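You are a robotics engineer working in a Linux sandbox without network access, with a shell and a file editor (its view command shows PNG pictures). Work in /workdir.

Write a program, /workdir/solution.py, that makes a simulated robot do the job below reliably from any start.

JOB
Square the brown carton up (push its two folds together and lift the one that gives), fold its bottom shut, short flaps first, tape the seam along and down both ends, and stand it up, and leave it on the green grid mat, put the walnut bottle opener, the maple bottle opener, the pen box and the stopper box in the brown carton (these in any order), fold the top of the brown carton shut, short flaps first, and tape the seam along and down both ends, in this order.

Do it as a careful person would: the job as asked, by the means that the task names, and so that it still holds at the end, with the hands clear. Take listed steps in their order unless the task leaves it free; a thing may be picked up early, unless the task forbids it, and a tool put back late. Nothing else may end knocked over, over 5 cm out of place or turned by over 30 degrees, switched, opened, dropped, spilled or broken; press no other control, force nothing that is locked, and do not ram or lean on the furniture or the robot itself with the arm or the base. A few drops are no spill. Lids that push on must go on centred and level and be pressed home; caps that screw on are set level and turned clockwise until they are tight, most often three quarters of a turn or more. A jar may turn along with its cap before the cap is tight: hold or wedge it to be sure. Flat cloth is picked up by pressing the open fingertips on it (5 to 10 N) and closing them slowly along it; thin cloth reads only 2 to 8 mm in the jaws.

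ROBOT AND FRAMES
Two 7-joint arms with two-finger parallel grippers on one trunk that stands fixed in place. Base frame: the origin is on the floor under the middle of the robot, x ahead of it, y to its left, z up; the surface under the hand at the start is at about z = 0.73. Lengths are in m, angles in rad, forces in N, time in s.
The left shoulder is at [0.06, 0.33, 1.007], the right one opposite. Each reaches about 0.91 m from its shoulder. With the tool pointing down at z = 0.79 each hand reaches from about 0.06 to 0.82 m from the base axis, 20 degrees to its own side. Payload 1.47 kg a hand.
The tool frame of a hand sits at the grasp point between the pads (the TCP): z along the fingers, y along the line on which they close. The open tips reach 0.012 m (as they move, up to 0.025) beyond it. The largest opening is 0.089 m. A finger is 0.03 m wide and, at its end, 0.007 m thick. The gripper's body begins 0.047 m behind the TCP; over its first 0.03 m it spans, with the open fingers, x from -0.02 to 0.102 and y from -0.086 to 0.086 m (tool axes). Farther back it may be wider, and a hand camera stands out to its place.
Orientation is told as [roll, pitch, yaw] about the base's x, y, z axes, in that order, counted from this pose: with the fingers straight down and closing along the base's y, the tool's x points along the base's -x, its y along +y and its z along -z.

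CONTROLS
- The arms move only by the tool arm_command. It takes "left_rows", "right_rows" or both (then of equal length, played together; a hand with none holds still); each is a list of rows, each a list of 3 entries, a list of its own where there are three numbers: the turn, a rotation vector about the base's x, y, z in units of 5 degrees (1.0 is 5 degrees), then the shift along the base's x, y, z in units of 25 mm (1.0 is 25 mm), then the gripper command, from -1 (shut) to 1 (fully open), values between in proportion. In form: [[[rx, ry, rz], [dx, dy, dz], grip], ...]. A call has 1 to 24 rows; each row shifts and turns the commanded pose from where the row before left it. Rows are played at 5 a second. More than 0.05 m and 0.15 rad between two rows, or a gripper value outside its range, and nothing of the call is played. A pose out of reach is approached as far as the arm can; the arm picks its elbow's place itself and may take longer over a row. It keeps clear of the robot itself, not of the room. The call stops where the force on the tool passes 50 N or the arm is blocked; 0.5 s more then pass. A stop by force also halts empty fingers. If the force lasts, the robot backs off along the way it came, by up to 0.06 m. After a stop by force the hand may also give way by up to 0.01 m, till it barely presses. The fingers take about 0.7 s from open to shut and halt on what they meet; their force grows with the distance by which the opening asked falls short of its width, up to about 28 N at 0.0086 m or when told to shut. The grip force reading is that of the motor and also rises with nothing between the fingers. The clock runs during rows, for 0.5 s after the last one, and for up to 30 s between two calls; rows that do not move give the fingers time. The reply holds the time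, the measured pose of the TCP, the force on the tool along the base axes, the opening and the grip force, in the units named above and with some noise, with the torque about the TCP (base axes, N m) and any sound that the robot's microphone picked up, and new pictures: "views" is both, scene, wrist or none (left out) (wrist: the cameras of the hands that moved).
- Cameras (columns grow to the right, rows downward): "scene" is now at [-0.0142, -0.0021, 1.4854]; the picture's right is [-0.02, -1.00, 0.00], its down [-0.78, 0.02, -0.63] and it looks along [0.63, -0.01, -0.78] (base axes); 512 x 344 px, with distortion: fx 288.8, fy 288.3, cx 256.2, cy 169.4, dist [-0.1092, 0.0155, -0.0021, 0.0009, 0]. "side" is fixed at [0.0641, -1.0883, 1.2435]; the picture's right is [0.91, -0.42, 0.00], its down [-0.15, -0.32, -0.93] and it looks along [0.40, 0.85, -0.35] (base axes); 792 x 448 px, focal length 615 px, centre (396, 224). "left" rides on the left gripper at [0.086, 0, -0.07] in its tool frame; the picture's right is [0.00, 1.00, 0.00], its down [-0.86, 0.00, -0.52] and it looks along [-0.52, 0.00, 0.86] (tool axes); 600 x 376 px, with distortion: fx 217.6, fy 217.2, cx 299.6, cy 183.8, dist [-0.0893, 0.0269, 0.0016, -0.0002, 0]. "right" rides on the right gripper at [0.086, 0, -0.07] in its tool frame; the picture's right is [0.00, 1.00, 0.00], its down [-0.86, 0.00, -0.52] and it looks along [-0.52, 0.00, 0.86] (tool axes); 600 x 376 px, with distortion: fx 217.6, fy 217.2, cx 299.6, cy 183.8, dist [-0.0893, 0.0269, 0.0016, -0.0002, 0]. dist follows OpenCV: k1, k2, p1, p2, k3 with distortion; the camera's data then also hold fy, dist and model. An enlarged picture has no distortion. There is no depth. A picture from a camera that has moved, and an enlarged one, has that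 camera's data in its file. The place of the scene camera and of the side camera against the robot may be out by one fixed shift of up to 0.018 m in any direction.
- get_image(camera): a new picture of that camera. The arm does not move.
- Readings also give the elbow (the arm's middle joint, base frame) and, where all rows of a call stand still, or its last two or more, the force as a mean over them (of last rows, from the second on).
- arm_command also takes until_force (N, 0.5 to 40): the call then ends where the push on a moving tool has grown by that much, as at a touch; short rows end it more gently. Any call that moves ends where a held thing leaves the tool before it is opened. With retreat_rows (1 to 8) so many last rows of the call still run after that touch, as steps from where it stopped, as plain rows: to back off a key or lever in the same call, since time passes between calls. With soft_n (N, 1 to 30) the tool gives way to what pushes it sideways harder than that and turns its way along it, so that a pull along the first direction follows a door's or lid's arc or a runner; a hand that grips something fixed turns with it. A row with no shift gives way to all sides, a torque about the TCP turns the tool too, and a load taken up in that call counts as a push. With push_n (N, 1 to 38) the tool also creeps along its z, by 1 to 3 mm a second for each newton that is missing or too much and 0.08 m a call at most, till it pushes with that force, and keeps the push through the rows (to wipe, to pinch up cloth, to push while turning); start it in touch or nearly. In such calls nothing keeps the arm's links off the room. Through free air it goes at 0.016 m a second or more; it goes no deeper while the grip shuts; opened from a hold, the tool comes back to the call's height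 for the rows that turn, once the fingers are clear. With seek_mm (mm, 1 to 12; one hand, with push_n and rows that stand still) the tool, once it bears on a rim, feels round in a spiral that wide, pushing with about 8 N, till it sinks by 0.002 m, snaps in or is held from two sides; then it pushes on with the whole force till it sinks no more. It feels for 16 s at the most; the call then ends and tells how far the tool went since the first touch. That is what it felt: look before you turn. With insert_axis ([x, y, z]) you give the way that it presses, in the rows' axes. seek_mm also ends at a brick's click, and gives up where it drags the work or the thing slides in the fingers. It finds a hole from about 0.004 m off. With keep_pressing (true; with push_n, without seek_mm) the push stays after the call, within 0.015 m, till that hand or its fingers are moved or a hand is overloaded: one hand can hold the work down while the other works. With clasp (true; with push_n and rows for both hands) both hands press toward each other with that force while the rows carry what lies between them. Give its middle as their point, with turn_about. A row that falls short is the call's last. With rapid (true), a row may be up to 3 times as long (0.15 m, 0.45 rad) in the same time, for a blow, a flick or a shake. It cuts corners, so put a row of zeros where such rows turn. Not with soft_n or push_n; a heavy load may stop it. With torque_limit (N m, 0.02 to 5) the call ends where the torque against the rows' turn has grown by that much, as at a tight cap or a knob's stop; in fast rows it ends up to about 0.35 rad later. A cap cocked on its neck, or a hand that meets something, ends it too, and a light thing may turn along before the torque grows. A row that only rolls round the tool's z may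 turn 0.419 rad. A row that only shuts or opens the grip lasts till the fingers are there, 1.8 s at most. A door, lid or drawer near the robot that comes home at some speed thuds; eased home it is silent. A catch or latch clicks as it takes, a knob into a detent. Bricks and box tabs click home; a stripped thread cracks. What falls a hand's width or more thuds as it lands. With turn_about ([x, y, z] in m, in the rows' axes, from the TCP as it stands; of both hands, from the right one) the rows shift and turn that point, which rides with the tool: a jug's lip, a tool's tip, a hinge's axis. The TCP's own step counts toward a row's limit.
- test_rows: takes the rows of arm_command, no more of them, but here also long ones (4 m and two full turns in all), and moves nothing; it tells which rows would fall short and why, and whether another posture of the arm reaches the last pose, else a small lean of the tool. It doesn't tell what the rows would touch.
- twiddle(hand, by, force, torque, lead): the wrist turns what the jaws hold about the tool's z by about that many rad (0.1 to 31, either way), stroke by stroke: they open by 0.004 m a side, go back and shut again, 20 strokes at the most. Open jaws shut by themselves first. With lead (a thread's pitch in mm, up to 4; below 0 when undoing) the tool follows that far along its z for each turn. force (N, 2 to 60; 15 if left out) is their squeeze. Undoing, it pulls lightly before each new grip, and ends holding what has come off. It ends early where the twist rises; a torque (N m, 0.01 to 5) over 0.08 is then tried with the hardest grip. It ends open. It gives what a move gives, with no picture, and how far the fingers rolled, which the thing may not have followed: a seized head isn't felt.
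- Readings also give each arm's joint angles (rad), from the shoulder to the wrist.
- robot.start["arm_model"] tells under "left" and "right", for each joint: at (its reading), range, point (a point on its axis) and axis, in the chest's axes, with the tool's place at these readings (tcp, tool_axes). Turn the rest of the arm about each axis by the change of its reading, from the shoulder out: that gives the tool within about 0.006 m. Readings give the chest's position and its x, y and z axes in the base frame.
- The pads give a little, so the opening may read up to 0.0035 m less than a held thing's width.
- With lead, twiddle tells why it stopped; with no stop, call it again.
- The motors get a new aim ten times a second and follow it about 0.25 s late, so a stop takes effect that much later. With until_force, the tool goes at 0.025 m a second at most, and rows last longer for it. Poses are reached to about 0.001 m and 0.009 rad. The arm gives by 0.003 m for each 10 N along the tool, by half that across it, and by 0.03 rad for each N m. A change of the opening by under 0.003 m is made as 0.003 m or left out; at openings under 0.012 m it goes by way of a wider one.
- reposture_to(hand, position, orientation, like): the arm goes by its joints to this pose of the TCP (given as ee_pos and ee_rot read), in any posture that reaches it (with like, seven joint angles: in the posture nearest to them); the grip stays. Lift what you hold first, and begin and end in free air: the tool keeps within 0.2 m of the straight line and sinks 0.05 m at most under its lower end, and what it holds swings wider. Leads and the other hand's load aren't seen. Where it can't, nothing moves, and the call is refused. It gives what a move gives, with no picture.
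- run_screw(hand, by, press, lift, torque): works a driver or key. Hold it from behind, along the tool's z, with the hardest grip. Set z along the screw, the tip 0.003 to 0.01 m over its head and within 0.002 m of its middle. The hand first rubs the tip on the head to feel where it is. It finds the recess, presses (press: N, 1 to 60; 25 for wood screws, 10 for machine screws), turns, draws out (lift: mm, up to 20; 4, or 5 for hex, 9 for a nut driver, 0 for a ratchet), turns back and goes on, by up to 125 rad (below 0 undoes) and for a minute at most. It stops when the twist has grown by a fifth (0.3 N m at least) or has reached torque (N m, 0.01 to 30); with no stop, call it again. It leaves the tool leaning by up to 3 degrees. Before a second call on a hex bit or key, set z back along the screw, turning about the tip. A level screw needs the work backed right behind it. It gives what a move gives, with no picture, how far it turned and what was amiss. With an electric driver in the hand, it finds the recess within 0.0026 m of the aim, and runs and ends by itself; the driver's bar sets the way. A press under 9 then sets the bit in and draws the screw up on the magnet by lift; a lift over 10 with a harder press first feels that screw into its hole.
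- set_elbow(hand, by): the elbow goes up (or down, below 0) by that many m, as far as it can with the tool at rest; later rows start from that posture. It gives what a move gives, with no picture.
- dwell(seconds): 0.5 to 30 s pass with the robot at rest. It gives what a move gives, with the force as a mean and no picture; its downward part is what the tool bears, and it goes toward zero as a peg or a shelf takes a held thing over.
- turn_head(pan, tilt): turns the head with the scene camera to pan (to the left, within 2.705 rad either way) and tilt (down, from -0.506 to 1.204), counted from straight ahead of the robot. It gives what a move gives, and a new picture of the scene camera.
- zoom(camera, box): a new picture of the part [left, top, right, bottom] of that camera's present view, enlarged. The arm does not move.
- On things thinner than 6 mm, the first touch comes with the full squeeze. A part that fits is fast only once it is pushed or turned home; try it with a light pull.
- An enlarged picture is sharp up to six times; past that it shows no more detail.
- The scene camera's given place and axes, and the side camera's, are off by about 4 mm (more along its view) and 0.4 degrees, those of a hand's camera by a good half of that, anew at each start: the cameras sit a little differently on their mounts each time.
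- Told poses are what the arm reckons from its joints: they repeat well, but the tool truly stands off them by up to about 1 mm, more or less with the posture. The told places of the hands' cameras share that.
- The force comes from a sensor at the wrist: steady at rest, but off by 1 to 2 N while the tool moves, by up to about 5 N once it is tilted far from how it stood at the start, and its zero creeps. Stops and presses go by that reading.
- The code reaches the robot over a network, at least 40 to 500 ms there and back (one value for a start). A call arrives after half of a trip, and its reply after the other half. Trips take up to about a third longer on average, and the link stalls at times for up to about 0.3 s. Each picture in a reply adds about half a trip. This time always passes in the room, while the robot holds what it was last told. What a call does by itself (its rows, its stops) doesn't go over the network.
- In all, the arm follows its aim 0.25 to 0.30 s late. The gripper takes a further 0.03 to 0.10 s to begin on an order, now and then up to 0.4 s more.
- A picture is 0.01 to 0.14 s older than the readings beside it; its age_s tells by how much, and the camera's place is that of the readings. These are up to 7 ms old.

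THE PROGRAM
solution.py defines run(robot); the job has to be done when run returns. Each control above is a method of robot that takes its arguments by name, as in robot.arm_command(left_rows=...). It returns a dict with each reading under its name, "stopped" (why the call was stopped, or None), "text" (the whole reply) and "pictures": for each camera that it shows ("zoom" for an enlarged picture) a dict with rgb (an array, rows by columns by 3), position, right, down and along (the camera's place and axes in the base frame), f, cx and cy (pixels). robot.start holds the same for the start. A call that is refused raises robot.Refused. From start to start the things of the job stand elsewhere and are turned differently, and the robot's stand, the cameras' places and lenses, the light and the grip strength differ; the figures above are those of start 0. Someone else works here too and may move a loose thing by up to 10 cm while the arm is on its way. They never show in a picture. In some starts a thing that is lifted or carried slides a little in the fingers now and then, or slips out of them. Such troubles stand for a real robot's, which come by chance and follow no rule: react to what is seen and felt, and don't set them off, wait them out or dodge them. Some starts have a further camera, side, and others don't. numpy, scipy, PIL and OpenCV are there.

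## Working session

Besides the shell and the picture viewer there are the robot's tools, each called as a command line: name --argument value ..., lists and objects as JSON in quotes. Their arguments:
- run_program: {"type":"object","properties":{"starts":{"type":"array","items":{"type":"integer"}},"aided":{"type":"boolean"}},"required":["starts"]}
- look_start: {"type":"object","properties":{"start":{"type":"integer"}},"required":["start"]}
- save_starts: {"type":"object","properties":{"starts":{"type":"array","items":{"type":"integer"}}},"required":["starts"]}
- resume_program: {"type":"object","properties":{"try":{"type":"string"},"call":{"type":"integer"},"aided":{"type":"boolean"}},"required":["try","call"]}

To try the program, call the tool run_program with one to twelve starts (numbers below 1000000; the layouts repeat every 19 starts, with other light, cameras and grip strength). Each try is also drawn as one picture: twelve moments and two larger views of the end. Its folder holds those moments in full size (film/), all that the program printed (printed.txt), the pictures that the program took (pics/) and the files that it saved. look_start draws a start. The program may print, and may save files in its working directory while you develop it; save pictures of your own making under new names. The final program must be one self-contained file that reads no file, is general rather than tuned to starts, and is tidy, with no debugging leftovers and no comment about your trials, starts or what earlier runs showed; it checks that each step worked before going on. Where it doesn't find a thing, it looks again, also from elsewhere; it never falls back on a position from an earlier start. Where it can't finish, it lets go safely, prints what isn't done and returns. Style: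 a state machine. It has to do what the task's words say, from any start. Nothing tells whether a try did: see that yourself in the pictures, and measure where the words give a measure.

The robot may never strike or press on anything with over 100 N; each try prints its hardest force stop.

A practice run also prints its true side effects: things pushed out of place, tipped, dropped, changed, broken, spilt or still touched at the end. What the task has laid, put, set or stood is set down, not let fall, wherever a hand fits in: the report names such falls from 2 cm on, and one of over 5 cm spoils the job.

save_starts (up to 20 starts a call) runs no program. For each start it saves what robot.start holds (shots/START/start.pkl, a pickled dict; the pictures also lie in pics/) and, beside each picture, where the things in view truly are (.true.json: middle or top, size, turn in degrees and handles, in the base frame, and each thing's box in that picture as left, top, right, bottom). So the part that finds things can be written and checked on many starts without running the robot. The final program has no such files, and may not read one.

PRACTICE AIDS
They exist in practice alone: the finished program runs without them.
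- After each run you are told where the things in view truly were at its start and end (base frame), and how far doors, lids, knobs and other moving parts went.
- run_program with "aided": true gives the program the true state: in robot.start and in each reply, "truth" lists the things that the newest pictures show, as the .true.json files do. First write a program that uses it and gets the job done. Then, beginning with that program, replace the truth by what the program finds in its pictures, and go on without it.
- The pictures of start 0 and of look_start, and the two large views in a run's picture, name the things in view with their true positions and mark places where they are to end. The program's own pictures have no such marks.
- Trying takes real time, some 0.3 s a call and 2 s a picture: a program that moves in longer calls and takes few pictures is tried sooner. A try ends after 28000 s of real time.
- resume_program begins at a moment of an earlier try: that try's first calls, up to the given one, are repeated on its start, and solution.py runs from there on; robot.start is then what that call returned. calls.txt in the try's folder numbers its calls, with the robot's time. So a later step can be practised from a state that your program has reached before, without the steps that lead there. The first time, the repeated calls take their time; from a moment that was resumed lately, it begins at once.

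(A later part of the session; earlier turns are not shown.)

run_program --starts '[114,116,117,118,121,124,129,135,140,143,147,151]' --aided true

```text
start 114: the program ran to its end; ended at 922 s after 391 calls; force stops 0; side effects: none; picture: runs/075_start114/film.png
truly, at the start (base frame, m): brown carton middle [0.532, -0.108, 0.732], turned -69.0 degrees; green grid mat top [0.588, -0.16, 0.73], turned -90.0 degrees; walnut bottle opener middle [0.511, 0.105, 0.741], turned 102.0 degrees; brown carton inside top [0.493, -0.123, 0.808], turned -69.0 degrees; maple bottle opener middle [0.489, 0.262, 0.741], turned -11.0 degrees; pen box middle [0.639, 0.276, 0.743], turned 44.0 degrees; stopper box middle [0.688, 0.111, 0.749], turned 45.0 degrees; brown carton front bottom flap middle [0.452, -0.139, 0.732], turned to 0.0 degrees (shut 90.0, open 0.0); brown carton left bottom flap middle [0.443, -0.105, 0.738], turned to 0.0 degrees (shut 90.0, open 0.0); brown carton back bottom flap middle [0.506, -0.279, 0.741], turned to 0.0 degrees (shut 90.0, open 0.0); brown carton left wall middle [0.52, -0.075, 0.738], turned to 2.0 degrees (shut 90.0, open 0.0); brown carton back wall middle [0.586, -0.247, 0.741], turned to 178.0 degrees (shut 90.0, open 0.0); brown carton right bottom flap middle [0.522, -0.31, 0.734], turned to -0.0 degrees (shut 90.0, open 0.0); brown carton right wall middle [0.599, -0.28, 0.734], turned to 2.0 degrees (shut 90.0, open 0.0); brown carton left top flap middle [0.596, -0.045, 0.738], turned to 0.0 degrees (shut 90.0, open 0.0); brown carton front top flap middle [0.613, -0.076, 0.732], turned to 0.0 degrees (shut 90.0, open 0.0)
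truly, at the end (base frame, m): brown carton middle [0.615, -0.13, 0.78], turned -76.0 degrees; green grid mat top [0.588, -0.16, 0.73], turned -90.0 degrees; walnut bottle opener middle [0.536, -0.184, 0.77], turned 17.0 degrees; brown carton inside top [0.541, -0.149, 0.738], turned -76.0 degrees; maple bottle opener middle [0.537, -0.186, 0.748], turned -161.0 degrees; pen box middle [0.531, -0.172, 0.793], turned 21.0 degrees; stopper box middle [0.558, -0.09, 0.756], turned -70.0 degrees
truly, parts that move: brown carton front bottom flap turns from 90 (shut) to 0 (open) degrees: 0 at the start, 0 to 90.3 on the way, 90 at the end; brown carton left bottom flap turns from 90 (shut) to 0 (open) degrees: 0 at the start, 0 to 91 on the way, 89.7 at the end; brown carton back bottom flap turns from 90 (shut) to 0 (open) degrees: 0 at the start, -14.4 to 90.3 on the way, 90 at the end; brown carton left wall turns from 90 (shut) to 0 (open) degrees: 2 at the start, 2 to 135 on the way, 89.8 at the end; brown carton back wall turns from 90 (shut) to 0 (open) degrees: 178 at the start, 45 to 178 on the way, 90.2 at the end; brown carton right bottom flap turns from 90 (shut) to 0 (open) degrees: -0 at the start, -0.7 to 91 on the way, 89.7 at the end; brown carton right wall turns from 90 (shut) to 0 (open) degrees: 2 at the start, 2 to 135 on the way, 89.8 at the end; brown carton left top flap turns from 90 (shut) to 0 (open) degrees: 0 at the start, -1.3 to 90.7 on the way, 89.9 at the end
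0:survey 11:find_things 16:make_room 17:square 36:upend 46:overfold 54:short_flaps 63:long_flaps 71:shut 76:take_gun 84:lift_gun 89:first_end 109:seam 117:last_end 122:down_end 128:leave_seam 133:put_gun 143:check_tape 151:turn_over 167:seek_good 174:pick 181:stow 193:pick 200:stow 213:pick 220:stow 234:pick !! pick: the left hand did not get hold of the pen box
241:review_goods 241:review_carton 246:seek_good 253:pick 260:stow 273:short_flaps 282:long_flaps 290:shut 295:take_gun 303:lift_gun 308:first_end 329:seam 337:last_end 342:down_end 349:leave_seam 355:put_gun !! put_gun: the tape gun slipped out of the right hand
358:review_gun 362:take_gun 371:put_gun 381:check_tape 389:finish !! The job is done.
real 912

start 116: the program ran to its end; ended at 872 s after 377 calls; force stops 0; side effects: none; picture: runs/075_start116/film.png
truly, at the start (base frame, m): brown carton middle [0.638, -0.185, 0.732], turned -90.0 degrees; green grid mat top [0.638, -0.26, 0.73], turned -90.0 degrees; walnut bottle opener middle [0.573, 0.005, 0.741], turned -90.0 degrees; brown carton inside top [0.596, -0.185, 0.808], turned -90.0 degrees; maple bottle opener middle [0.601, 0.136, 0.741], turned 178.0 degrees; pen box middle [0.745, 0.128, 0.743], turned 96.0 degrees; stopper box middle [0.705, -0.003, 0.749], turned 33.0 degrees; brown carton back bottom flap middle [0.552, -0.335, 0.741], turned to 0.0 degrees (shut 90.0, open 0.0); brown carton front bottom flap middle [0.552, -0.185, 0.732], turned to 0.0 degrees (shut 90.0, open 0.0); brown carton right bottom flap middle [0.556, -0.37, 0.734], turned to -0.0 degrees (shut 90.0, open 0.0); brown carton left bottom flap middle [0.556, -0.15, 0.738], turned to 0.0 degrees (shut 90.0, open 0.0); catcher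 bottom middle [0.688, 0.577, 0.762], turned -90.0 degrees; notched catcher side middle [0.688, 0.625, 0.766], turned -90.0 degrees; brown carton back wall middle [0.638, -0.335, 0.741], turned to 178.0 degrees (shut 90.0, open 0.0); notched catcher side middle [0.688, 0.673, 0.766], turned -90.0 degrees; brown carton right wall middle [0.638, -0.37, 0.734], turned to 2.0 degrees (shut 90.0, open 0.0)
truly, at the end (base frame, m): brown carton middle [0.666, -0.176, 0.78], turned -78.0 degrees; green grid mat top [0.638, -0.26, 0.73], turned -90.0 degrees; walnut bottle opener middle [0.591, -0.237, 0.77], turned -161.0 degrees; brown carton inside top [0.592, -0.193, 0.738], turned -78.0 degrees; maple bottle opener middle [0.59, -0.236, 0.748], turned -157.0 degrees; pen box middle [0.584, -0.222, 0.794], turned 19.0 degrees; stopper box middle [0.613, -0.136, 0.756], turned -70.0 degrees
truly, parts that move: brown carton back bottom flap turns from 90 (shut) to 0 (open) degrees: 0 at the start, -13.1 to 90.3 on the way, 90 at the end; brown carton front bottom flap turns from 90 (shut) to 0 (open) degrees: 0 at the start, 0 to 90.3 on the way, 90 at the end; brown carton right bottom flap turns from 90 (shut) to 0 (open) degrees: -0 at the start, -0.4 to 91.2 on the way, 89.7 at the end; brown carton left bottom flap turns from 90 (shut) to 0 (open) degrees: 0 at the start, -0.2 to 91 on the way, 89.7 at the end; brown carton back wall turns from 90 (shut) to 0 (open) degrees: 178 at the start, 45 to 178 on the way, 90.3 at the end; brown carton right wall turns from 90 (shut) to 0 (open) degrees: 2 at the start, 2 to 135 on the way, 89.7 at the end; brown carton left wall turns from 90 (shut) to 0 (open) degrees: 2 at the start, 2 to 135 on the way, 89.7 at the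 end; brown carton back top flap turns from 90 (shut) to 0 (open) degrees: 0 at the start, -1.8 to 90.3 on the way, 90.2 at the end
0:survey 12:find_things 17:make_room 26:make_room 27:square 46:upend 55:overfold 64:short_flaps 73:long_flaps 81:shut 86:take_gun 94:lift_gun 99:first_end 120:seam 128:last_end 133:down_end 138:leave_seam 143:put_gun 153:check_tape 161:turn_over 177:seek_good 184:pick 191:stow 203:pick 210:fetch 216:pick 223:stow 236:pick 243:stow 257:pick 264:stow 277:short_flaps 286:long_flaps 294:shut 299:take_gun 307:lift_gun 312:first_end 333:seam 341:last_end 346:down_end 352:leave_seam 357:put_gun 367:check_tape 375:finish !! The job is done.
real 869

start 117: the program ran to its end; ended at 867 s after 365 calls; force stops 0; side effects: none; picture: runs/075_start117/film.png
truly, at the start (base frame, m): brown carton middle [0.53, -0.025, 0.732], turned -68.0 degrees; green grid mat top [0.538, -0.11, 0.73], turned -90.0 degrees; walnut bottle opener middle [0.499, 0.157, 0.741], turned -81.0 degrees; brown carton inside top [0.491, -0.041, 0.808], turned -68.0 degrees; maple bottle opener middle [0.472, 0.258, 0.741], turned -93.0 degrees; pen box middle [0.603, 0.205, 0.743], turned -180.0 degrees; stopper box middle [0.685, 0.183, 0.749], turned -121.0 degrees; brown carton front bottom flap middle [0.45, -0.057, 0.732], turned to 0.0 degrees (shut 90.0, open 0.0); brown carton back bottom flap middle [0.506, -0.196, 0.741], turned to 0.0 degrees (shut 90.0, open 0.0); brown carton left bottom flap middle [0.441, -0.023, 0.738], turned to 0.0 degrees (shut 90.0, open 0.0); brown carton left top flap middle [0.594, 0.038, 0.738], turned to 0.0 degrees (shut 90.0, open 0.0); brown carton left wall middle [0.517, 0.007, 0.738],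 turned to 2.0 degrees (shut 90.0, open 0.0); brown carton back wall middle [0.586, -0.164, 0.741], turned to 178.0 degrees (shut 90.0, open 0.0); brown carton right bottom flap middle [0.522, -0.228, 0.734], turned to -0.0 degrees (shut 90.0, open 0.0); brown carton right wall middle [0.599, -0.197, 0.734], turned to 2.0 degrees (shut 90.0, open 0.0); brown carton front top flap middle [0.61, 0.007, 0.732], turned to 0.0 degrees (shut 90.0, open 0.0)
truly, at the end (base frame, m): brown carton middle [0.607, -0.133, 0.78], turned -75.0 degrees; green grid mat top [0.538, -0.11, 0.73], turned -90.0 degrees; walnut bottle opener middle [0.533, -0.196, 0.77], turned -158.0 degrees; brown carton inside top [0.533, -0.153, 0.738], turned -75.0 degrees; maple bottle opener middle [0.534, -0.198, 0.748], turned -159.0 degrees; pen box middle [0.526, -0.18, 0.794], turned -159.0 degrees; stopper box middle [0.553, -0.094, 0.756], turned 112.0 degrees
truly, parts that move: brown carton front bottom flap turns from 90 (shut) to 0 (open) degrees: 0 at the start, 0 to 90.3 on the way, 90 at the end; brown carton back bottom flap turns from 90 (shut) to 0 (open) degrees: 0 at the start, -14.4 to 90.3 on the way, 90 at the end; brown carton left bottom flap turns from 90 (shut) to 0 (open) degrees: 0 at the start, -0.7 to 91.3 on the way, 89.7 at the end; brown carton left top flap turns from 90 (shut) to 0 (open) degrees: 0 at the start, -1.4 to 91.7 on the way, 89.9 at the end; brown carton left wall turns from 90 (shut) to 0 (open) degrees: 2 at the start, 2 to 134.4 on the way, 89.8 at the end; brown carton back wall turns from 90 (shut) to 0 (open) degrees: 178 at the start, 45.6 to 178 on the way, 90.2 at the end; brown carton right bottom flap turns from 90 (shut) to 0 (open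) degrees: -0 at the start, -0.1 to 91.6 on the way, 89.7 at the end; brown carton right wall turns from 90 (shut) to 0 (open) degrees: 2 at the start, 2 to 134.4 on the way, 89.8 at the end
0:survey 11:find_things 16:make_room 26:make_room 27:square 46:upend 55:overfold 63:short_flaps 72:long_flaps 80:shut 85:take_gun 93:lift_gun 98:first_end 119:seam 125:last_end 130:down_end 136:leave_seam 141:put_gun 151:check_tape 159:turn_over 175:seek_good 182:pick 189:stow 201:pick 208:stow 221:pick 228:stow 244:pick 251:stow 264:short_flaps 273:long_flaps 281:shut 285:take_gun 293:lift_gun 298:first_end 320:seam 328:last_end 333:down_end 339:leave_seam 345:put_gun 355:check_tape 363:finish !! The job is done.
real 869

start 118: the program ran to its end; ended at 991 s after 375 calls; force stops 0; side effects: none; picture: runs/075_start118/film.png
truly, at the start (base frame, m): brown carton middle [0.538, 0.015, 0.732], turned -90.0 degrees; green grid mat top [0.538, -0.06, 0.73], turned -90.0 degrees; walnut bottle opener middle [0.473, 0.205, 0.741], turned -90.0 degrees; brown carton inside top [0.496, 0.015, 0.808], turned -90.0 degrees; maple bottle opener middle [0.433, 0.366, 0.741], turned -88.0 degrees; pen box middle [0.603, 0.255, 0.743], turned -180.0 degrees; stopper box middle [0.693, 0.27, 0.749], turned -122.0 degrees; brown carton back bottom flap middle [0.452, -0.135, 0.741], turned to 0.0 degrees (shut 90.0, open 0.0); brown carton front bottom flap middle [0.452, 0.015, 0.732], turned to 0.0 degrees (shut 90.0, open 0.0); brown carton left bottom flap middle [0.456, 0.05, 0.738], turned to 0.0 degrees (shut 90.0, open 0.0); brown carton back wall middle [0.538, -0.135, 0.741], turned to 178.0 degrees (shut 90.0, open 0.0); brown carton left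 wall middle [0.538, 0.05, 0.738], turned to 2.0 degrees (shut 90.0, open 0.0); brown carton back top flap middle [0.624, -0.135, 0.741], turned to 0.0 degrees (shut 90.0, open 0.0); brown carton front top flap middle [0.624, 0.015, 0.732], turned to 0.0 degrees (shut 90.0, open 0.0); brown carton left top flap middle [0.62, 0.05, 0.738], turned to 0.0 degrees (shut 90.0, open 0.0)
truly, at the end (base frame, m): brown carton middle [0.623, -0.08, 0.78], turned -77.0 degrees; green grid mat top [0.538, -0.06, 0.73], turned -90.0 degrees; walnut bottle opener middle [0.546, -0.138, 0.77], turned -160.0 degrees; brown carton inside top [0.548, -0.097, 0.738], turned -77.0 degrees; maple bottle opener middle [0.546, -0.14, 0.748], turned -157.0 degrees; pen box middle [0.541, -0.124, 0.794], turned -159.0 degrees; stopper box middle [0.568, -0.04, 0.756], turned 110.0 degrees
truly, parts that move: brown carton back bottom flap turns from 90 (shut) to 0 (open) degrees: 0 at the start, -13.6 to 90.3 on the way, 90 at the end; brown carton front bottom flap turns from 90 (shut) to 0 (open) degrees: 0 at the start, 0 to 90.3 on the way, 90 at the end; brown carton left bottom flap turns from 90 (shut) to 0 (open) degrees: 0 at the start, -0.1 to 90.7 on the way, 89.7 at the end; brown carton back wall turns from 90 (shut) to 0 (open) degrees: 178 at the start, 45 to 178 on the way, 90.3 at the end; brown carton left wall turns from 90 (shut) to 0 (open) degrees: 2 at the start, 2 to 135 on the way, 89.7 at the end; brown carton back top flap turns from 90 (shut) to 0 (open) degrees: 0 at the start, -1.4 to 90.3 on the way, 90.1 at the end; brown carton front top flap turns from 90 (shut) to 0 (open) degrees: 0 at the start, -1.5 to 90.3 on the way, 90.1 at the end; brown carton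 left top flap turns from 90 (shut) to 0 (open) degrees: 0 at the start, -1.4 to 91 on the way, 89.8 at the end
0:survey 12:find_things 17:make_room 18:square 37:upend 47:overfold 56:short_flaps 65:long_flaps 73:shut 78:take_gun 86:lift_gun 91:first_end 113:seam 119:last_end 124:down_end 130:leave_seam 135:put_gun 145:check_tape 153:turn_over 169:seek_good 176:pick 183:stow 195:pick 202:stow 215:pick 222:stow 234:pick !! pick: a hand met something on its way
240:review_goods 240:review_carton 245:seek_good 252:pick 259:stow 272:short_flaps 281:long_flaps 289:shut 293:take_gun 301:lift_gun 306:first_end 329:seam 338:last_end 343:down_end 350:leave_seam 355:put_gun 365:check_tape 373:finish !! The job is done.
real 964

start 121: the program ran to its end; ended at 821 s after 373 calls; force stops 0; side effects: none; picture: runs/075_start121/film.png
truly, at the start (base frame, m): brown carton middle [0.656, -0.108, 0.732], turned -74.0 degrees; green grid mat top [0.638, -0.11, 0.73], turned -90.0 degrees; walnut bottle opener middle [0.553, 0.14, 0.741], turned -100.0 degrees; brown carton inside top [0.616, -0.119, 0.808], turned -74.0 degrees; maple bottle opener middle [0.493, 0.262, 0.741], turned -4.0 degrees; pen box middle [0.696, 0.325, 0.743], turned -122.0 degrees; stopper box middle [0.732, 0.174, 0.749], turned -133.0 degrees; brown carton back bottom flap middle [0.615, -0.276, 0.741], turned to 0.0 degrees (shut 90.0, open 0.0); brown carton right bottom flap middle [0.629, -0.308, 0.734], turned to -0.0 degrees (shut 90.0, open 0.0); brown carton back wall middle [0.698, -0.251, 0.741], turned to 178.0 degrees (shut 90.0, open 0.0); brown carton front bottom flap middle [0.573, -0.132, 0.732], turned to 0.0 degrees (shut 90.0, open 0.0); brown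 carton left bottom flap middle [0.567, -0.097, 0.738], turned to 0.0 degrees (shut 90.0, open 0.0); brown carton left wall middle [0.646, -0.074, 0.738], turned to 2.0 degrees (shut 90.0, open 0.0); red tape gun middle [0.651, -0.436, 0.759], turned -17.0 degrees; brown carton back top flap middle [0.781, -0.227, 0.741], turned to 0.0 degrees (shut 90.0, open 0.0); brown carton right top flap middle [0.787, -0.262, 0.734], turned to -0.0 degrees (shut 90.0, open 0.0)
truly, at the end (base frame, m): brown carton middle [0.65, -0.131, 0.78], turned -74.0 degrees; green grid mat top [0.638, -0.11, 0.73], turned -90.0 degrees; walnut bottle opener middle [0.575, -0.192, 0.77], turned -158.0 degrees; brown carton inside top [0.576, -0.152, 0.738], turned -74.0 degrees; maple bottle opener middle [0.576, -0.192, 0.748], turned 24.0 degrees; pen box middle [0.568, -0.174, 0.793], turned -157.0 degrees; stopper box middle [0.588, -0.095, 0.756], turned -68.0 degrees
truly, parts that move: brown carton back bottom flap turns from 90 (shut) to 0 (open) degrees: 0 at the start, -11.1 to 90.3 on the way, 90 at the end; brown carton right bottom flap turns from 90 (shut) to 0 (open) degrees: -0 at the start, -0.1 to 90.6 on the way, 89.7 at the end; brown carton back wall turns from 90 (shut) to 0 (open) degrees: 178 at the start, 46.1 to 178 on the way, 90.2 at the end; brown carton front bottom flap turns from 90 (shut) to 0 (open) degrees: 0 at the start, 0 to 90.3 on the way, 90 at the end; brown carton left bottom flap turns from 90 (shut) to 0 (open) degrees: 0 at the start, -0.3 to 90.5 on the way, 89.7 at the end; brown carton left wall turns from 90 (shut) to 0 (open) degrees: 2 at the start, 2 to 133.9 on the way, 89.8 at the end; brown carton back top flap turns from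 90 (shut) to 0 (open) degrees: 0 at the start, -1.8 to 90.3 on the way, 90.2 at the end; brown carton right top flap turns from 90 (shut) to 0 (open) degrees: -0 at the start, -0 to 90 on the way, 89.9 at the end
0:survey 13:find_things 18:make_room 29:make_room 30:square 49:upend 59:overfold 68:short_flaps 77:long_flaps 85:shut 90:take_gun 98:lift_gun 105:first_end 125:seam 133:last_end 138:down_end 145:leave_seam 151:put_gun 161:check_tape 169:turn_over 185:seek_good 192:pick 199:stow 211:pick 218:stow 231:pick 238:stow 250:pick 257:stow 270:short_flaps 279:long_flaps 287:shut 292:take_gun 300:lift_gun 307:first_end 328:seam 337:last_end 342:down_end 348:leave_seam 353:put_gun 363:check_tape 371:finish !! The job is done.
real 826

start 124: the program ran to its end; ended at 895 s after 385 calls; force stops 0; side effects: none; picture: runs/075_start124/film.png
truly, at the start (base frame, m): brown carton middle [0.488, 0.015, 0.732], turned -90.0 degrees; green grid mat top [0.488, -0.06, 0.73], turned -90.0 degrees; walnut bottle opener middle [0.431, 0.193, 0.741], turned 74.0 degrees; brown carton inside top [0.446, 0.015, 0.808], turned -90.0 degrees; maple bottle opener middle [0.408, 0.33, 0.741], turned 25.0 degrees; pen box middle [0.553, 0.255, 0.743], turned -180.0 degrees; stopper box middle [0.658, 0.238, 0.749], turned -25.0 degrees; brown carton back bottom flap middle [0.402, -0.135, 0.741], turned to 0.0 degrees (shut 90.0, open 0.0); brown carton back wall middle [0.488, -0.135, 0.741], turned to 178.0 degrees (shut 90.0, open 0.0); brown carton front bottom flap middle [0.402, 0.015, 0.732], turned to 0.0 degrees (shut 90.0, open 0.0); brown carton left bottom flap middle [0.406, 0.05, 0.738], turned to 0.0 degrees (shut 90.0, open 0.0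); brown carton left wall middle [0.488, 0.05, 0.738], turned to 2.0 degrees (shut 90.0, open 0.0); brown carton back top flap middle [0.574, -0.135, 0.741], turned to 0.0 degrees (shut 90.0, open 0.0); brown carton front top flap middle [0.574, 0.015, 0.732], turned to 0.0 degrees (shut 90.0, open 0.0); brown carton left top flap middle [0.57, 0.05, 0.738], turned to 0.0 degrees (shut 90.0, open 0.0); red tape gun middle [0.512, -0.373, 0.759], turned 5.0 degrees
truly, at the end (base frame, m): brown carton middle [0.594, -0.084, 0.78], turned -78.0 degrees; green grid mat top [0.488, -0.06, 0.73], turned -90.0 degrees; walnut bottle opener middle [0.514, -0.135, 0.77], turned 17.0 degrees; brown carton inside top [0.519, -0.101, 0.738], turned -78.0 degrees; maple bottle opener middle [0.515, -0.139, 0.748], turned 25.0 degrees; pen box middle [0.511, -0.123, 0.793], turned -160.0 degrees; stopper box middle [0.539, -0.044, 0.756], turned -71.0 degrees; red tape gun middle [0.509, -0.371, 0.759], turned 6.0 degrees
truly, parts that move: brown carton back bottom flap turns from 90 (shut) to 0 (open) degrees: 0 at the start, -13.8 to 90.3 on the way, 90 at the end; brown carton back wall turns from 90 (shut) to 0 (open) degrees: 178 at the start, 46.1 to 178 on the way, 90.3 at the end; brown carton front bottom flap turns from 90 (shut) to 0 (open) degrees: 0 at the start, 0 to 90.3 on the way, 90 at the end; brown carton left bottom flap turns from 90 (shut) to 0 (open) degrees: 0 at the start, 0 to 90.8 on the way, 89.7 at the end; brown carton left wall turns from 90 (shut) to 0 (open) degrees: 2 at the start, 2 to 133.9 on the way, 89.7 at the end; brown carton back top flap turns from 90 (shut) to 0 (open) degrees: 0 at the start, -2.3 to 90.3 on the way, 90.1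 at the end; brown carton front top flap turns from 90 (shut) to 0 (open) degrees: 0 at the start, -1.5 to 90.3 on the way, 90.1 at the end; brown carton left top flap turns from 90 (shut) to 0 (open) degrees: 0 at the start, -1.3 to 90.2 on the way, 89.8 at the end
0:survey 11:find_things 16:make_room 25:make_room 26:square 45:upend 55:overfold 64:short_flaps 73:long_flaps 81:shut 86:take_gun 94:lift_gun 99:first_end 121:seam 129:last_end 134:down_end 139:leave_seam 144:put_gun 154:check_tape 162:turn_over 178:seek_good 185:pick 192:stow 204:pick 211:stow 224:pick 231:stow 243:pick !! pick: the pen box slipped out of the left hand
251:review_goods 251:review_carton 256:seek_good 263:pick 270:stow 283:short_flaps 292:long_flaps 300:shut 304:take_gun 312:lift_gun 317:first_end 339:seam 349:last_end 354:down_end 360:leave_seam 365:put_gun 375:check_tape 383:finish !! The job is done.
real 894

start 129: the program ran to its end; ended at 547 s after 234 calls; force stops 0; side effects: none; picture: runs/075_start129/film.png
truly, at the start (base frame, m): brown carton middle [0.588, -0.135, 0.732], turned -90.0 degrees; green grid mat top [0.588, -0.21, 0.73], turned -90.0 degrees; walnut bottle opener middle [0.578, 0.137, 0.741], turned -4.0 degrees; brown carton inside top [0.546, -0.135, 0.808], turned -90.0 degrees; maple bottle opener middle [0.493, 0.168, 0.741], turned -161.0 degrees; pen box middle [0.653, 0.105, 0.743], turned -180.0 degrees; stopper box middle [0.766, 0.155, 0.749], turned -45.0 degrees; brown carton front bottom flap middle [0.502, -0.135, 0.732], turned to 0.0 degrees (shut 90.0, open 0.0); brown carton back bottom flap middle [0.502, -0.285, 0.741], turned to 0.0 degrees (shut 90.0, open 0.0); brown carton left bottom flap middle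 [0.506, -0.1, 0.738], turned to 0.0 degrees (shut 90.0, open 0.0); brown carton right bottom flap middle [0.506, -0.32, 0.734], turned to -0.0 degrees (shut 90.0, open 0.0); brown carton back wall middle [0.588, -0.285, 0.741], turned to 178.0 degrees (shut 90.0, open 0.0); brown carton left wall middle [0.588, -0.1, 0.738], turned to 2.0 degrees (shut 90.0, open 0.0); brown carton right wall middle [0.588, -0.32, 0.734], turned to 2.0 degrees (shut 90.0, open 0.0); brown carton left top flap middle [0.67, -0.1, 0.738], turned to 0.0 degrees (shut 90.0, open 0.0); brown carton front top flap middle [0.674, -0.135, 0.732], turned to 0.0 degrees (shut 90.0, open 0.0)
truly, at the end (base frame, m): brown carton middle [0.468, -0.149, 0.854], turned -76.0 degrees; green grid mat top [0.588, -0.21, 0.73], turned -90.0 degrees; walnut bottle opener middle [0.578, 0.137, 0.741], turned -4.0 degrees; brown carton inside top [0.543, -0.131, 0.896], turned -76.0 degrees; maple bottle opener middle [0.493, 0.168, 0.741], turned -161.0 degrees; pen box middle [0.653, 0.105, 0.743], turned -180.0 degrees; stopper box middle [0.766, 0.155, 0.749], turned -45.0 degrees
truly, parts that move: brown carton front bottom flap turns from 90 (shut) to 0 (open) degrees: 0 at the start, 0 to 90.3 on the way, 51.6 at the end; brown carton back bottom flap turns from 90 (shut) to 0 (open) degrees: 0 at the start, -12.7 to 90.3 on the way, 51.7 at the end; brown carton left bottom flap turns from 90 (shut) to 0 (open) degrees: 0 at the start, -0.2 to 91.8 on the way, 87.1 at the end; brown carton right bottom flap turns from 90 (shut) to 0 (open) degrees: -0 at the start, -0.5 to 92.1 on the way, 87.1 at the end; brown carton back wall turns from 90 (shut) to 0 (open) degrees: 178 at the start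, 46.3 to 178 on the way, 90.2 at the end; brown carton left wall turns from 90 (shut) to 0 (open) degrees: 2 at the start, 2 to 133.7 on the way, 89.8 at the end; brown carton right wall turns from 90 (shut) to 0 (open) degrees: 2 at the start, 2 to 133.7 on the way, 89.8 at the end; brown carton left top flap turns from 90 (shut) to 0 (open) degrees: 0 at the start, -1.4 to 0 on the way, -0.9 at the end
0:survey 11:find_things 16:make_room 17:square 36:upend 46:overfold 54:short_flaps 63:long_flaps 71:shut 76:take_gun 84:lift_gun 89:first_end !! first_end: the tape gun slipped out of the right hand
91:leave_seam 93:review_gun 97:take_gun 104:flip_gun !! flip_gun: the tape gun slipped out of the right hand
107:review_gun 110:take_gun !! take_gun: the right hand did not get hold of the tape gun
118:review_gun 122:take_gun !! take_gun: the right hand did not get hold of the tape gun
130:review_gun 134:take_gun !! take_gun: the right hand did not get hold of the tape gun
142:review_gun 146:take_gun !! take_gun: the right hand did not get hold of the tape gun
154:review_gun 158:take_gun !! take_gun: the right hand did not get hold of the tape gun
166:review_gun 170:take_gun !! take_gun: the right hand did not get hold of the tape gun
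178:review_gun 182:take_gun !! take_gun: the right hand did not get hold of the tape gun
190:review_gun 194:take_gun !! take_gun: the right hand did not get hold of the tape gun
202:review_gun 206:take_gun !! take_gun: the right hand did not get hold of the tape gun
214:review_gun 218:take_gun !! take_gun: the right hand did not get hold of the tape gun
226:review_gun 230:take_gun 230:give_up !! Not done: fold and tape its bottom; stand it up on the mat; put the maple bottle opener in; put the stopper box in; put the walnut bottle opener in; put the pen box in; fold and tape its top; leave the tape gun in its place
real 583

start 135: the program ran to its end; ended at 1008 s after 466 calls; force stops 0; side effects: none; picture: runs/075_start135/film.png
truly, at the start (base frame, m): brown carton middle [0.638, -0.185, 0.732], turned -90.0 degrees; green grid mat top [0.638, -0.26, 0.73], turned -90.0 degrees; walnut bottle opener middle [0.573, 0.005, 0.741], turned -90.0 degrees; brown carton inside top [0.596, -0.185, 0.808], turned -90.0 degrees; maple bottle opener middle [0.601, 0.136, 0.741], turned 178.0 degrees; pen box middle [0.745, 0.128, 0.743], turned 96.0 degrees; stopper box middle [0.705, -0.003, 0.749], turned 33.0 degrees; brown carton back bottom flap middle [0.552, -0.335, 0.741], turned to 0.0 degrees (shut 90.0, open 0.0); brown carton front bottom flap middle [0.552, -0.185, 0.732], turned to 0.0 degrees (shut 90.0, open 0.0); brown carton left bottom flap middle [0.556, -0.15, 0.738], turned to 0.0 degrees (shut 90.0, open 0.0); brown carton right bottom flap middle [0.556, -0.37, 0.734], turned to -0.0 degrees (shut 90.0, open 0.0); brown carton left wall middle [0.638, -0.15, 0.738], turned to 2.0 degrees (shut 90.0, open 0.0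); brown carton back wall middle [0.638, -0.335, 0.741], turned to 178.0 degrees (shut 90.0, open 0.0); brown carton right wall middle [0.638, -0.37, 0.734], turned to 2.0 degrees (shut 90.0, open 0.0)
truly, at the end (base frame, m): brown carton middle [0.669, -0.174, 0.78], turned -78.0 degrees; green grid mat top [0.638, -0.26, 0.73], turned -90.0 degrees; walnut bottle opener middle [0.593, -0.232, 0.77], turned -159.0 degrees; brown carton inside top [0.594, -0.19, 0.738], turned -78.0 degrees; maple bottle opener middle [0.592, -0.233, 0.748], turned -157.0 degrees; pen box middle [0.587, -0.218, 0.794], turned 19.0 degrees; stopper box middle [0.618, -0.136, 0.756], turned -69.0 degrees
truly, parts that move: brown carton back bottom flap turns from 90 (shut) to 0 (open) degrees: 0 at the start, -11.6 to 90.3 on the way, 90 at the end; brown carton front bottom flap turns from 90 (shut) to 0 (open) degrees: 0 at the start, 0 to 90.3 on the way, 90 at the end; brown carton left bottom flap turns from 90 (shut) to 0 (open) degrees: 0 at the start, 0 to 90 on the way, 89.7 at the end; brown carton right bottom flap turns from 90 (shut) to 0 (open) degrees: -0 at the start, -0 to 90 on the way, 89.7 at the end; brown carton left wall turns from 90 (shut) to 0 (open) degrees: 2 at the start, 2 to 133.9 on the way, 89.8 at the end; brown carton back wall turns from 90 (shut) to 0 (open) degrees: 178 at the start, 46.1 to 178 on the way, 90.2 at the end; brown carton right wall turns from 90 (shut) to 0 (open) degrees: 2 at the start, 2 to 133.9 on the way, 89.8 at the end; brown carton back top flap turns from 90 (shut) to 0 (open) degrees: 0 at the start, -1.6 to 90.3 on the way, 90.2 at the end
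0:survey 11:find_things 16:make_room 26:make_room 27:square 46:upend 55:overfold 64:short_flaps 73:long_flaps 81:shut 86:take_gun 94:lift_gun !! lift_gun: the tape gun is not in the fingers as it should be
101:review_gun 101:put_gun 110:take_gun 118:lift_gun 123:first_end 144:seam 150:last_end 156:down_end 161:leave_seam 166:put_gun 176:check_tape 184:turn_over 200:seek_good 207:pick 214:stow 226:pick !! pick: the stopper box slipped out of the left hand
234:review_goods 234:review_carton 239:seek_good 246:pick 253:fetch 259:pick !! pick: the left hand did not get hold of the stopper box
266:review_goods 266:review_carton 271:seek_good 278:pick 285:stow 298:pick 305:stow !! stow: the walnut bottle opener met something on its way down
315:review_goods 316:fetch 322:pick 332:stow 344:pick 351:stow 364:short_flaps 373:long_flaps 381:shut 386:take_gun 394:lift_gun 399:first_end 421:seam 429:last_end 435:down_end 441:leave_seam 446:put_gun 456:check_tape 464:finish !! The job is done.
real 1041

start 140: the program ran to its end; ended at 612 s after 247 calls; force stops 0; side effects: none; picture: runs/075_start140/film.png
truly, at the start (base frame, m): brown carton middle [0.656, -0.108, 0.732], turned -74.0 degrees; green grid mat top [0.638, -0.11, 0.73], turned -90.0 degrees; walnut bottle opener middle [0.553, 0.14, 0.741], turned -100.0 degrees; brown carton inside top [0.616, -0.119, 0.808], turned -74.0 degrees; maple bottle opener middle [0.493, 0.262, 0.741], turned -4.0 degrees; pen box middle [0.696, 0.325, 0.743], turned -122.0 degrees; stopper box middle [0.732, 0.174, 0.749], turned -133.0 degrees; brown carton left bottom flap middle [0.567, -0.097, 0.738], turned to 0.0 degrees (shut 90.0, open 0.0); brown carton front bottom flap middle [0.573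, -0.132, 0.732], turned to 0.0 degrees (shut 90.0, open 0.0); brown carton left wall middle [0.646, -0.074, 0.738], turned to 2.0 degrees (shut 90.0, open 0.0); brown carton back bottom flap middle [0.615, -0.276, 0.741], turned to 0.0 degrees (shut 90.0, open 0.0); brown carton right bottom flap middle [0.629, -0.308, 0.734], turned to -0.0 degrees (shut 90.0, open 0.0); brown carton back wall middle [0.698, -0.251, 0.741], turned to 178.0 degrees (shut 90.0, open 0.0); brown carton left top flap middle [0.726, -0.051, 0.738], turned to 0.0 degrees (shut 90.0, open 0.0); brown carton front top flap middle [0.739, -0.083, 0.732], turned to 0.0 degrees (shut 90.0, open 0.0)
truly, at the end (base frame, m): brown carton middle [0.503, -0.175, 0.854], turned -76.0 degrees; green grid mat top [0.638, -0.11, 0.73], turned -90.0 degrees; walnut bottle opener middle [0.553, 0.14, 0.741], turned -100.0 degrees; brown carton inside top [0.578, -0.155, 0.896], turned -76.0 degrees; maple bottle opener middle [0.493, 0.262, 0.741], turned -4.0 degrees; pen box middle [0.696, 0.325, 0.743], turned -122.0 degrees; stopper box middle [0.732, 0.174, 0.749], turned -133.0 degrees; red tape gun middle [0.647, -0.578, 0.776], turned 90.0 degrees
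truly, parts that move: brown carton left bottom flap turns from 90 (shut) to 0 (open) degrees: 0 at the start, -0.1 to 90 on the way, 89.9 at the end; brown carton front bottom flap turns from 90 (shut) to 0 (open) degrees: 0 at the start, 0 to 90.3 on the way, 90.2 at the end; brown carton left wall turns from 90 (shut) to 0 (open) degrees: 2 at the start, 2 to 135 on the way, 89.8 at the end; brown carton back bottom flap turns from 90 (shut) to 0 (open) degrees: 0 at the start, -14.3 to 90.3 on the way, 90.2 at the end; brown carton right bottom flap turns from 90 (shut) to 0 (open) degrees: -0 at the start, -0.9 to 90.2 on the way, 89.9 at the end; brown carton back wall turns from 90 (shut) to 0 (open) degrees: 178 at the start, 45 to 178 on the way, 90.2 at the end; brown carton left top flap turns from 90 (shut) to 0 (open) degrees: 0 at the start, -1.4 to 0 on the way, -1.1 at the end; brown carton front top flap turns from 90 (shut) to 0 (open) degrees: 0 at the start, -0.5 to 1 on the way, 0.1 at the end
0:survey 11:find_things 16:make_room 26:make_room 27:square 46:upend 56:overfold 65:short_flaps 74:long_flaps 82:shut 87:take_gun 95:lift_gun 102:first_end 124:seam 130:last_end 135:down_end 141:leave_seam !! leave_seam: the tape gun slipped out of the right hand
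146:leave_seam 147:review_gun !! review_gun: the tape gun was not found
156:review_gun !! review_gun: the tape gun was not found
164:review_gun !! review_gun: the tape gun was not found
172:review_gun !! review_gun: the tape gun was not found
180:review_gun !! review_gun: the tape gun was not found
188:review_gun !! review_gun: the tape gun was not found
196:review_gun !! review_gun: the tape gun was not found
204:review_gun !! review_gun: the tape gun was not found
212:review_gun !! review_gun: the tape gun was not found
220:review_gun !! review_gun: the tape gun was not found
228:review_gun !! review_gun: the tape gun was not found
236:review_gun !! review_gun: the tape gun was not found
244:review_gun 244:give_up !! Not done: fold and tape its bottom; stand it up on the mat; put the maple bottle opener in; put the stopper box in; put the walnut bottle opener in; put the pen box in; fold and tape its top; leave the tape gun in its place
real 655

start 143: the program ran to its end; ended at 857 s after 359 calls; force stops 0; side effects: none; picture: runs/075_start143/film.png
truly, at the start (base frame, m): brown carton middle [0.488, 0.015, 0.732], turned -90.0 degrees; green grid mat top [0.488, -0.06, 0.73], turned -90.0 degrees; walnut bottle opener middle [0.431, 0.193, 0.741], turned 74.0 degrees; brown carton inside top [0.446, 0.015, 0.808], turned -90.0 degrees; maple bottle opener middle [0.408, 0.33, 0.741], turned 25.0 degrees; pen box middle [0.553, 0.255, 0.743], turned -180.0 degrees; stopper box middle [0.658, 0.238, 0.749], turned -25.0 degrees; brown carton back wall middle [0.488, -0.135, 0.741], turned to 178.0 degrees (shut 90.0, open 0.0); brown carton back bottom flap middle [0.402, -0.135, 0.741], turned to 0.0 degrees (shut 90.0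, open 0.0); brown carton right bottom flap middle [0.406, -0.17, 0.734], turned to -0.0 degrees (shut 90.0, open 0.0); brown carton front bottom flap middle [0.402, 0.015, 0.732], turned to 0.0 degrees (shut 90.0, open 0.0); brown carton back top flap middle [0.574, -0.135, 0.741], turned to 0.0 degrees (shut 90.0, open 0.0); brown carton left wall middle [0.488, 0.05, 0.738], turned to 2.0 degrees (shut 90.0, open 0.0); brown carton left bottom flap middle [0.406, 0.05, 0.738], turned to 0.0 degrees (shut 90.0, open 0.0); brown carton front top flap middle [0.574, 0.015, 0.732], turned to 0.0 degrees (shut 90.0, open 0.0); brown carton left top flap middle [0.57, 0.05, 0.738], turned to 0.0 degrees (shut 90.0, open 0.0)
truly, at the end (base frame, m): brown carton middle [0.598, -0.08, 0.78], turned -78.0 degrees; green grid mat top [0.488, -0.06, 0.73], turned -90.0 degrees; walnut bottle opener middle [0.517, -0.132, 0.77], turned 16.0 degrees; brown carton inside top [0.523, -0.096, 0.738], turned -78.0 degrees; maple bottle opener middle [0.521, -0.14, 0.748], turned 22.0 degrees; pen box middle [0.513, -0.118, 0.793], turned -161.0 degrees; stopper box middle [0.546, -0.038, 0.756], turned -71.0 degrees; red tape gun middle [0.511, -0.372, 0.759], turned 5.0 degrees
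truly, parts that move: brown carton back wall turns from 90 (shut) to 0 (open) degrees: 178 at the start, 45 to 178 on the way, 90.1 at the end; brown carton back bottom flap turns from 90 (shut) to 0 (open) degrees: 0 at the start, -13.5 to 90.3 on the way, 90 at the end; brown carton right bottom flap turns from 90 (shut) to 0 (open) degrees: -0 at the start, -0.2 to 92.2 on the way, 89.7 at the end; brown carton front bottom flap turns from 90 (shut) to 0 (open) degrees: 0 at the start, 0 to 90.3 on the way, 90 at the end; brown carton back top flap turns from 90 (shut) to 0 (open) degrees: 0 at the start, -2.2 to 90.3 on the way, 90.2 at the end; brown carton left wall turns from 90 (shut) to 0 (open) degrees: 2 at the start, 2 to 135 on the way, 89.9 at the end; brown carton left bottom flap turns from 90 (shut) to 0 (open) degrees: 0 at the start, 0 to 91.3 on the way, 89.7 at the end; brown carton front top flap turns from 90 (shut) to 0 (open) degrees: 0 at the start, -1.5 to 90.3 on the way, 90.2 at the end
0:survey 11:find_things 16:make_room 25:make_room 26:square 45:upend 55:overfold 64:short_flaps 73:long_flaps 81:shut 86:take_gun 94:lift_gun 99:first_end 119:seam 125:last_end 130:down_end 135:leave_seam 140:put_gun 150:check_tape 158:turn_over 174:seek_good 181:pick 188:stow 200:pick 207:stow 220:pick 227:stow 239:pick 246:stow 259:short_flaps 268:long_flaps 276:shut 280:take_gun 288:lift_gun 293:first_end 314:seam 323:last_end 328:down_end 333:leave_seam 339:put_gun 349:check_tape 357:finish !! The job is done.
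real 891

start 147: the program ran to its end; ended at 778 s after 409 calls; force stops 0; side effects: none; picture: runs/075_start147/film.png
truly, at the start (base frame, m): brown carton middle [0.586, -0.155, 0.732], turned -87.0 degrees; green grid mat top [0.538, -0.21, 0.73], turned -90.0 degrees; walnut bottle opener middle [0.539, 0.045, 0.741], turned -98.0 degrees; brown carton inside top [0.544, -0.156, 0.808], turned -87.0 degrees; maple bottle opener middle [0.526, 0.178, 0.741], turned 73.0 degrees; pen box middle [0.702, 0.049, 0.743], turned -106.0 degrees; stopper box middle [0.723, 0.208, 0.749], turned 49.0 degrees; brown carton back wall middle [0.592, -0.304, 0.741], turned to 178.0 degrees (shut 90.0, open 0.0); brown carton back bottom flap middle [0.506, -0.308, 0.741], turned to 0.0 degrees (shut 90.0, open 0.0); brown carton right bottom flap middle [0.512, -0.343, 0.734], turned to -0.0 degrees (shut 90.0, open 0.0); brown carton back top flap middle [0.679, -0.3, 0.741], turned to 0.0 degrees (shut 90.0, open 0.0); brown carton front bottom flap middle [0.5, -0.158, 0.732], turned to 0.0 degrees (shut 90.0, open 0.0); brown carton left wall middle [0.584, -0.119, 0.738], turned to 2.0 degrees (shut 90.0, open 0.0); brown carton left bottom flap middle [0.502, -0.123, 0.738], turned to 0.0 degrees (shut 90.0, open 0.0); brown carton front top flap middle [0.672, -0.151, 0.732], turned to 0.0 degrees (shut 90.0, open 0.0); red tape gun middle [0.572, -0.496, 0.759], turned 30.0 degrees
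truly, at the end (base frame, m): brown carton middle [0.643, -0.277, 0.78], turned -75.0 degrees; green grid mat top [0.538, -0.21, 0.73], turned -90.0 degrees; walnut bottle opener middle [0.539, 0.045, 0.741], turned -98.0 degrees; brown carton inside top [0.569, -0.297, 0.738], turned -75.0 degrees; maple bottle opener middle [0.57, -0.339, 0.748], turned 18.0 degrees; pen box middle [0.702, 0.049, 0.743], turned -106.0 degrees; stopper box middle [0.511, 0.185, 0.749], turned 161.0 degrees; brown carton back top flap middle [0.494, -0.317, 0.866], turned to -0.7 degrees (shut 90.0, open 0.0); brown carton right top flap middle [0.597, -0.405, 0.862], turned to 0.7 degrees (shut 90.0, open 0.0); red tape gun middle [0.571, -0.496, 0.759], turned 30.0 degrees; catcher bottom middle [0.588, 0.627, 0.762], turned -90.0 degrees; brown carton back wall middle [0.494, -0.317, 0.78], turned to 90.3 degrees (shut 90.0, open 0.0); brown carton right wall middle [0.597, -0.405, 0.78], turned to 89.7 degrees (shut 90.0, open 0.0); notched catcher side middle [0.588, 0.675, 0.766], turned -90.0 degrees
truly, parts that move: brown carton back wall turns from 90 (shut) to 0 (open) degrees: 178 at the start, 45.8 to 178 on the way, 90.3 at the end; brown carton back bottom flap turns from 90 (shut) to 0 (open) degrees: 0 at the start, -13.8 to 90.3 on the way, 90 at the end; brown carton right bottom flap turns from 90 (shut) to 0 (open) degrees: -0 at the start, -0.2 to 90.8 on the way, 89.7 at the end; brown carton back top flap turns from 90 (shut) to 0 (open) degrees: 0 at the start, -0.8 to 2.1 on the way, -0.7 at the end; brown carton front bottom flap turns from 90 (shut) to 0 (open) degrees: 0 at the start, 0 to 90.3 on the way, 90 at the end; brown carton left wall turns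 from 90 (shut) to 0 (open) degrees: 2 at the start, 2 to 134.2 on the way, 89.7 at the end; brown carton left bottom flap turns from 90 (shut) to 0 (open) degrees: 0 at the start, -0.6 to 90.9 on the way, 89.7 at the end; brown carton front top flap turns from 90 (shut) to 0 (open) degrees: 0 at the start, -1.4 to 1.3 on the way, -1.4 at the end
0:survey 11:find_things 16:make_room 25:make_room 26:square 45:upend 54:overfold 62:short_flaps 71:long_flaps 79:shut 84:take_gun 92:lift_gun 97:first_end 118:seam 125:last_end 130:down_end 136:leave_seam 141:put_gun 151:check_tape 159:turn_over 177:seek_good 184:pick 191:stow 203:pick 210:stow !! stow: the left hand met something on its way into the carton
216:review_goods 217:fetch 225:pick !! pick: the stopper box slipped out of the left hand
233:review_goods 233:review_carton 242:shift_carton !! shift_carton: it found no way there; nothing moved
251:review_carton 256:shift_carton !! shift_carton: it found no way there; nothing moved
265:review_carton 270:shift_carton !! shift_carton: it found no way there; nothing moved
279:review_carton 284:shift_carton !! shift_carton: it found no way there; nothing moved
293:review_carton 298:shift_carton !! shift_carton: it found no way there; nothing moved
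307:review_carton 312:shift_carton !! shift_carton: it found no way there; nothing moved
321:review_carton 326:shift_carton !! shift_carton: it found no way there; nothing moved
335:review_carton 340:shift_carton !! shift_carton: it found no way there; nothing moved
349:review_carton 354:shift_carton !! shift_carton: it found no way there; nothing moved
363:review_carton 368:shift_carton !! shift_carton: it found no way there; nothing moved
377:review_carton 382:shift_carton !! shift_carton: it found no way there; nothing moved
391:review_carton 396:shift_carton !! shift_carton: it found no way there; nothing moved
405:review_carton 405:give_up !! Not done: put the stopper box in; put the walnut bottle opener in; put the pen box in; fold and tape its top
real 723

start 151: the program ran to its end; ended at 840 s after 386 calls; force stops 0; side effects: none; picture: runs/075_start151/film.png
truly, at the start (base frame, m): brown carton middle [0.569, -0.18, 0.732], turned -88.0 degrees; green grid mat top [0.638, -0.16, 0.73], turned -90.0 degrees; walnut bottle opener middle [0.507, 0.111, 0.741], turned -171.0 degrees; brown carton inside top [0.527, -0.182, 0.808], turned -88.0 degrees; maple bottle opener middle [0.622, 0.179, 0.741], turned 17.0 degrees; pen box middle [0.778, 0.112, 0.743], turned 176.0 degrees; stopper box middle [0.52, 0.267, 0.749], turned -86.0 degrees; brown carton front bottom flap middle [0.483, -0.184, 0.732], turned to 0.0 degrees (shut 90.0, open 0.0); brown carton left bottom flap middle [0.486, -0.149, 0.738], turned to 0.0 degrees (shut 90.0, open 0.0); brown carton back bottom flap middle [0.49, -0.334, 0.741], turned to 0.0 degrees (shut 90.0, open 0.0); brown carton left wall middle [0.568, -0.145, 0.738], turned to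 2.0 degrees (shut 90.0, open 0.0); brown carton back wall middle [0.576, -0.33, 0.741], turned to 178.0 degrees (shut 90.0, open 0.0); brown carton left top flap middle [0.65, -0.142, 0.738], turned to 0.0 degrees (shut 90.0, open 0.0); brown carton front top flap middle [0.656, -0.177, 0.732], turned to 0.0 degrees (shut 90.0, open 0.0); brown carton back top flap middle [0.662, -0.326, 0.741], turned to 0.0 degrees (shut 90.0, open 0.0)
truly, at the end (base frame, m): brown carton middle [0.668, -0.132, 0.78], turned -78.0 degrees; green grid mat top [0.638, -0.16, 0.73], turned -90.0 degrees; walnut bottle opener middle [0.591, -0.191, 0.77], turned -160.0 degrees; brown carton inside top [0.593, -0.148, 0.738], turned -78.0 degrees; maple bottle opener middle [0.592, -0.191, 0.748], turned 22.0 degrees; pen box middle [0.586, -0.176, 0.794], turned -161.0 degrees; stopper box middle [0.61, -0.092, 0.756], turned -71.0 degrees
truly, parts that move: brown carton front bottom flap turns from 90 (shut) to 0 (open) degrees: 0 at the start, 0 to 90.3 on the way, 90 at the end; brown carton left bottom flap turns from 90 (shut) to 0 (open) degrees: 0 at the start, -0.9 to 90.8 on the way, 89.7 at the end; brown carton back bottom flap turns from 90 (shut) to 0 (open) degrees: 0 at the start, -14.6 to 90.3 on the way, 90 at the end; brown carton left wall turns from 90 (shut) to 0 (open) degrees: 2 at the start, 2 to 134.5 on the way, 89.8 at the end; brown carton back wall turns from 90 (shut) to 0 (open) degrees: 178 at the start, 45.5 to 178 on the way, 90.2 at the end; brown carton left top flap turns from 90 (shut) to 0 (open) degrees: 0 at the start, -1.3 to 90.9 on the way, 89.8 at the end; brown carton front top flap turns from 90 (shut) to 0 (open) degrees: 0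 at the start, -1.5 to 90.3 on the way, 90.2 at the end; brown carton back top flap turns from 90 (shut) to 0 (open) degrees: 0 at the start, -1.8 to 90.3 on the way, 90.2 at the end
0:survey 11:find_things 16:make_room 17:square 36:upend 46:overfold 55:short_flaps 64:long_flaps 72:shut 77:take_gun 85:lift_gun 90:first_end 109:seam 117:last_end 122:down_end 128:leave_seam 133:put_gun 143:check_tape 151:turn_over 167:seek_good 174:pick 181:stow 193:pick 200:stow 213:pick 220:stow 232:pick 239:fetch 247:pick !! pick: the left hand did not get hold of the pen box
254:review_goods 254:review_carton 259:seek_good 266:pick 273:stow 286:short_flaps 295:long_flaps 303:shut 308:take_gun 316:lift_gun 321:first_end 340:seam 351:last_end 356:down_end 361:leave_seam 366:put_gun 376:check_tape 384:finish !! The job is done.
real 867
```

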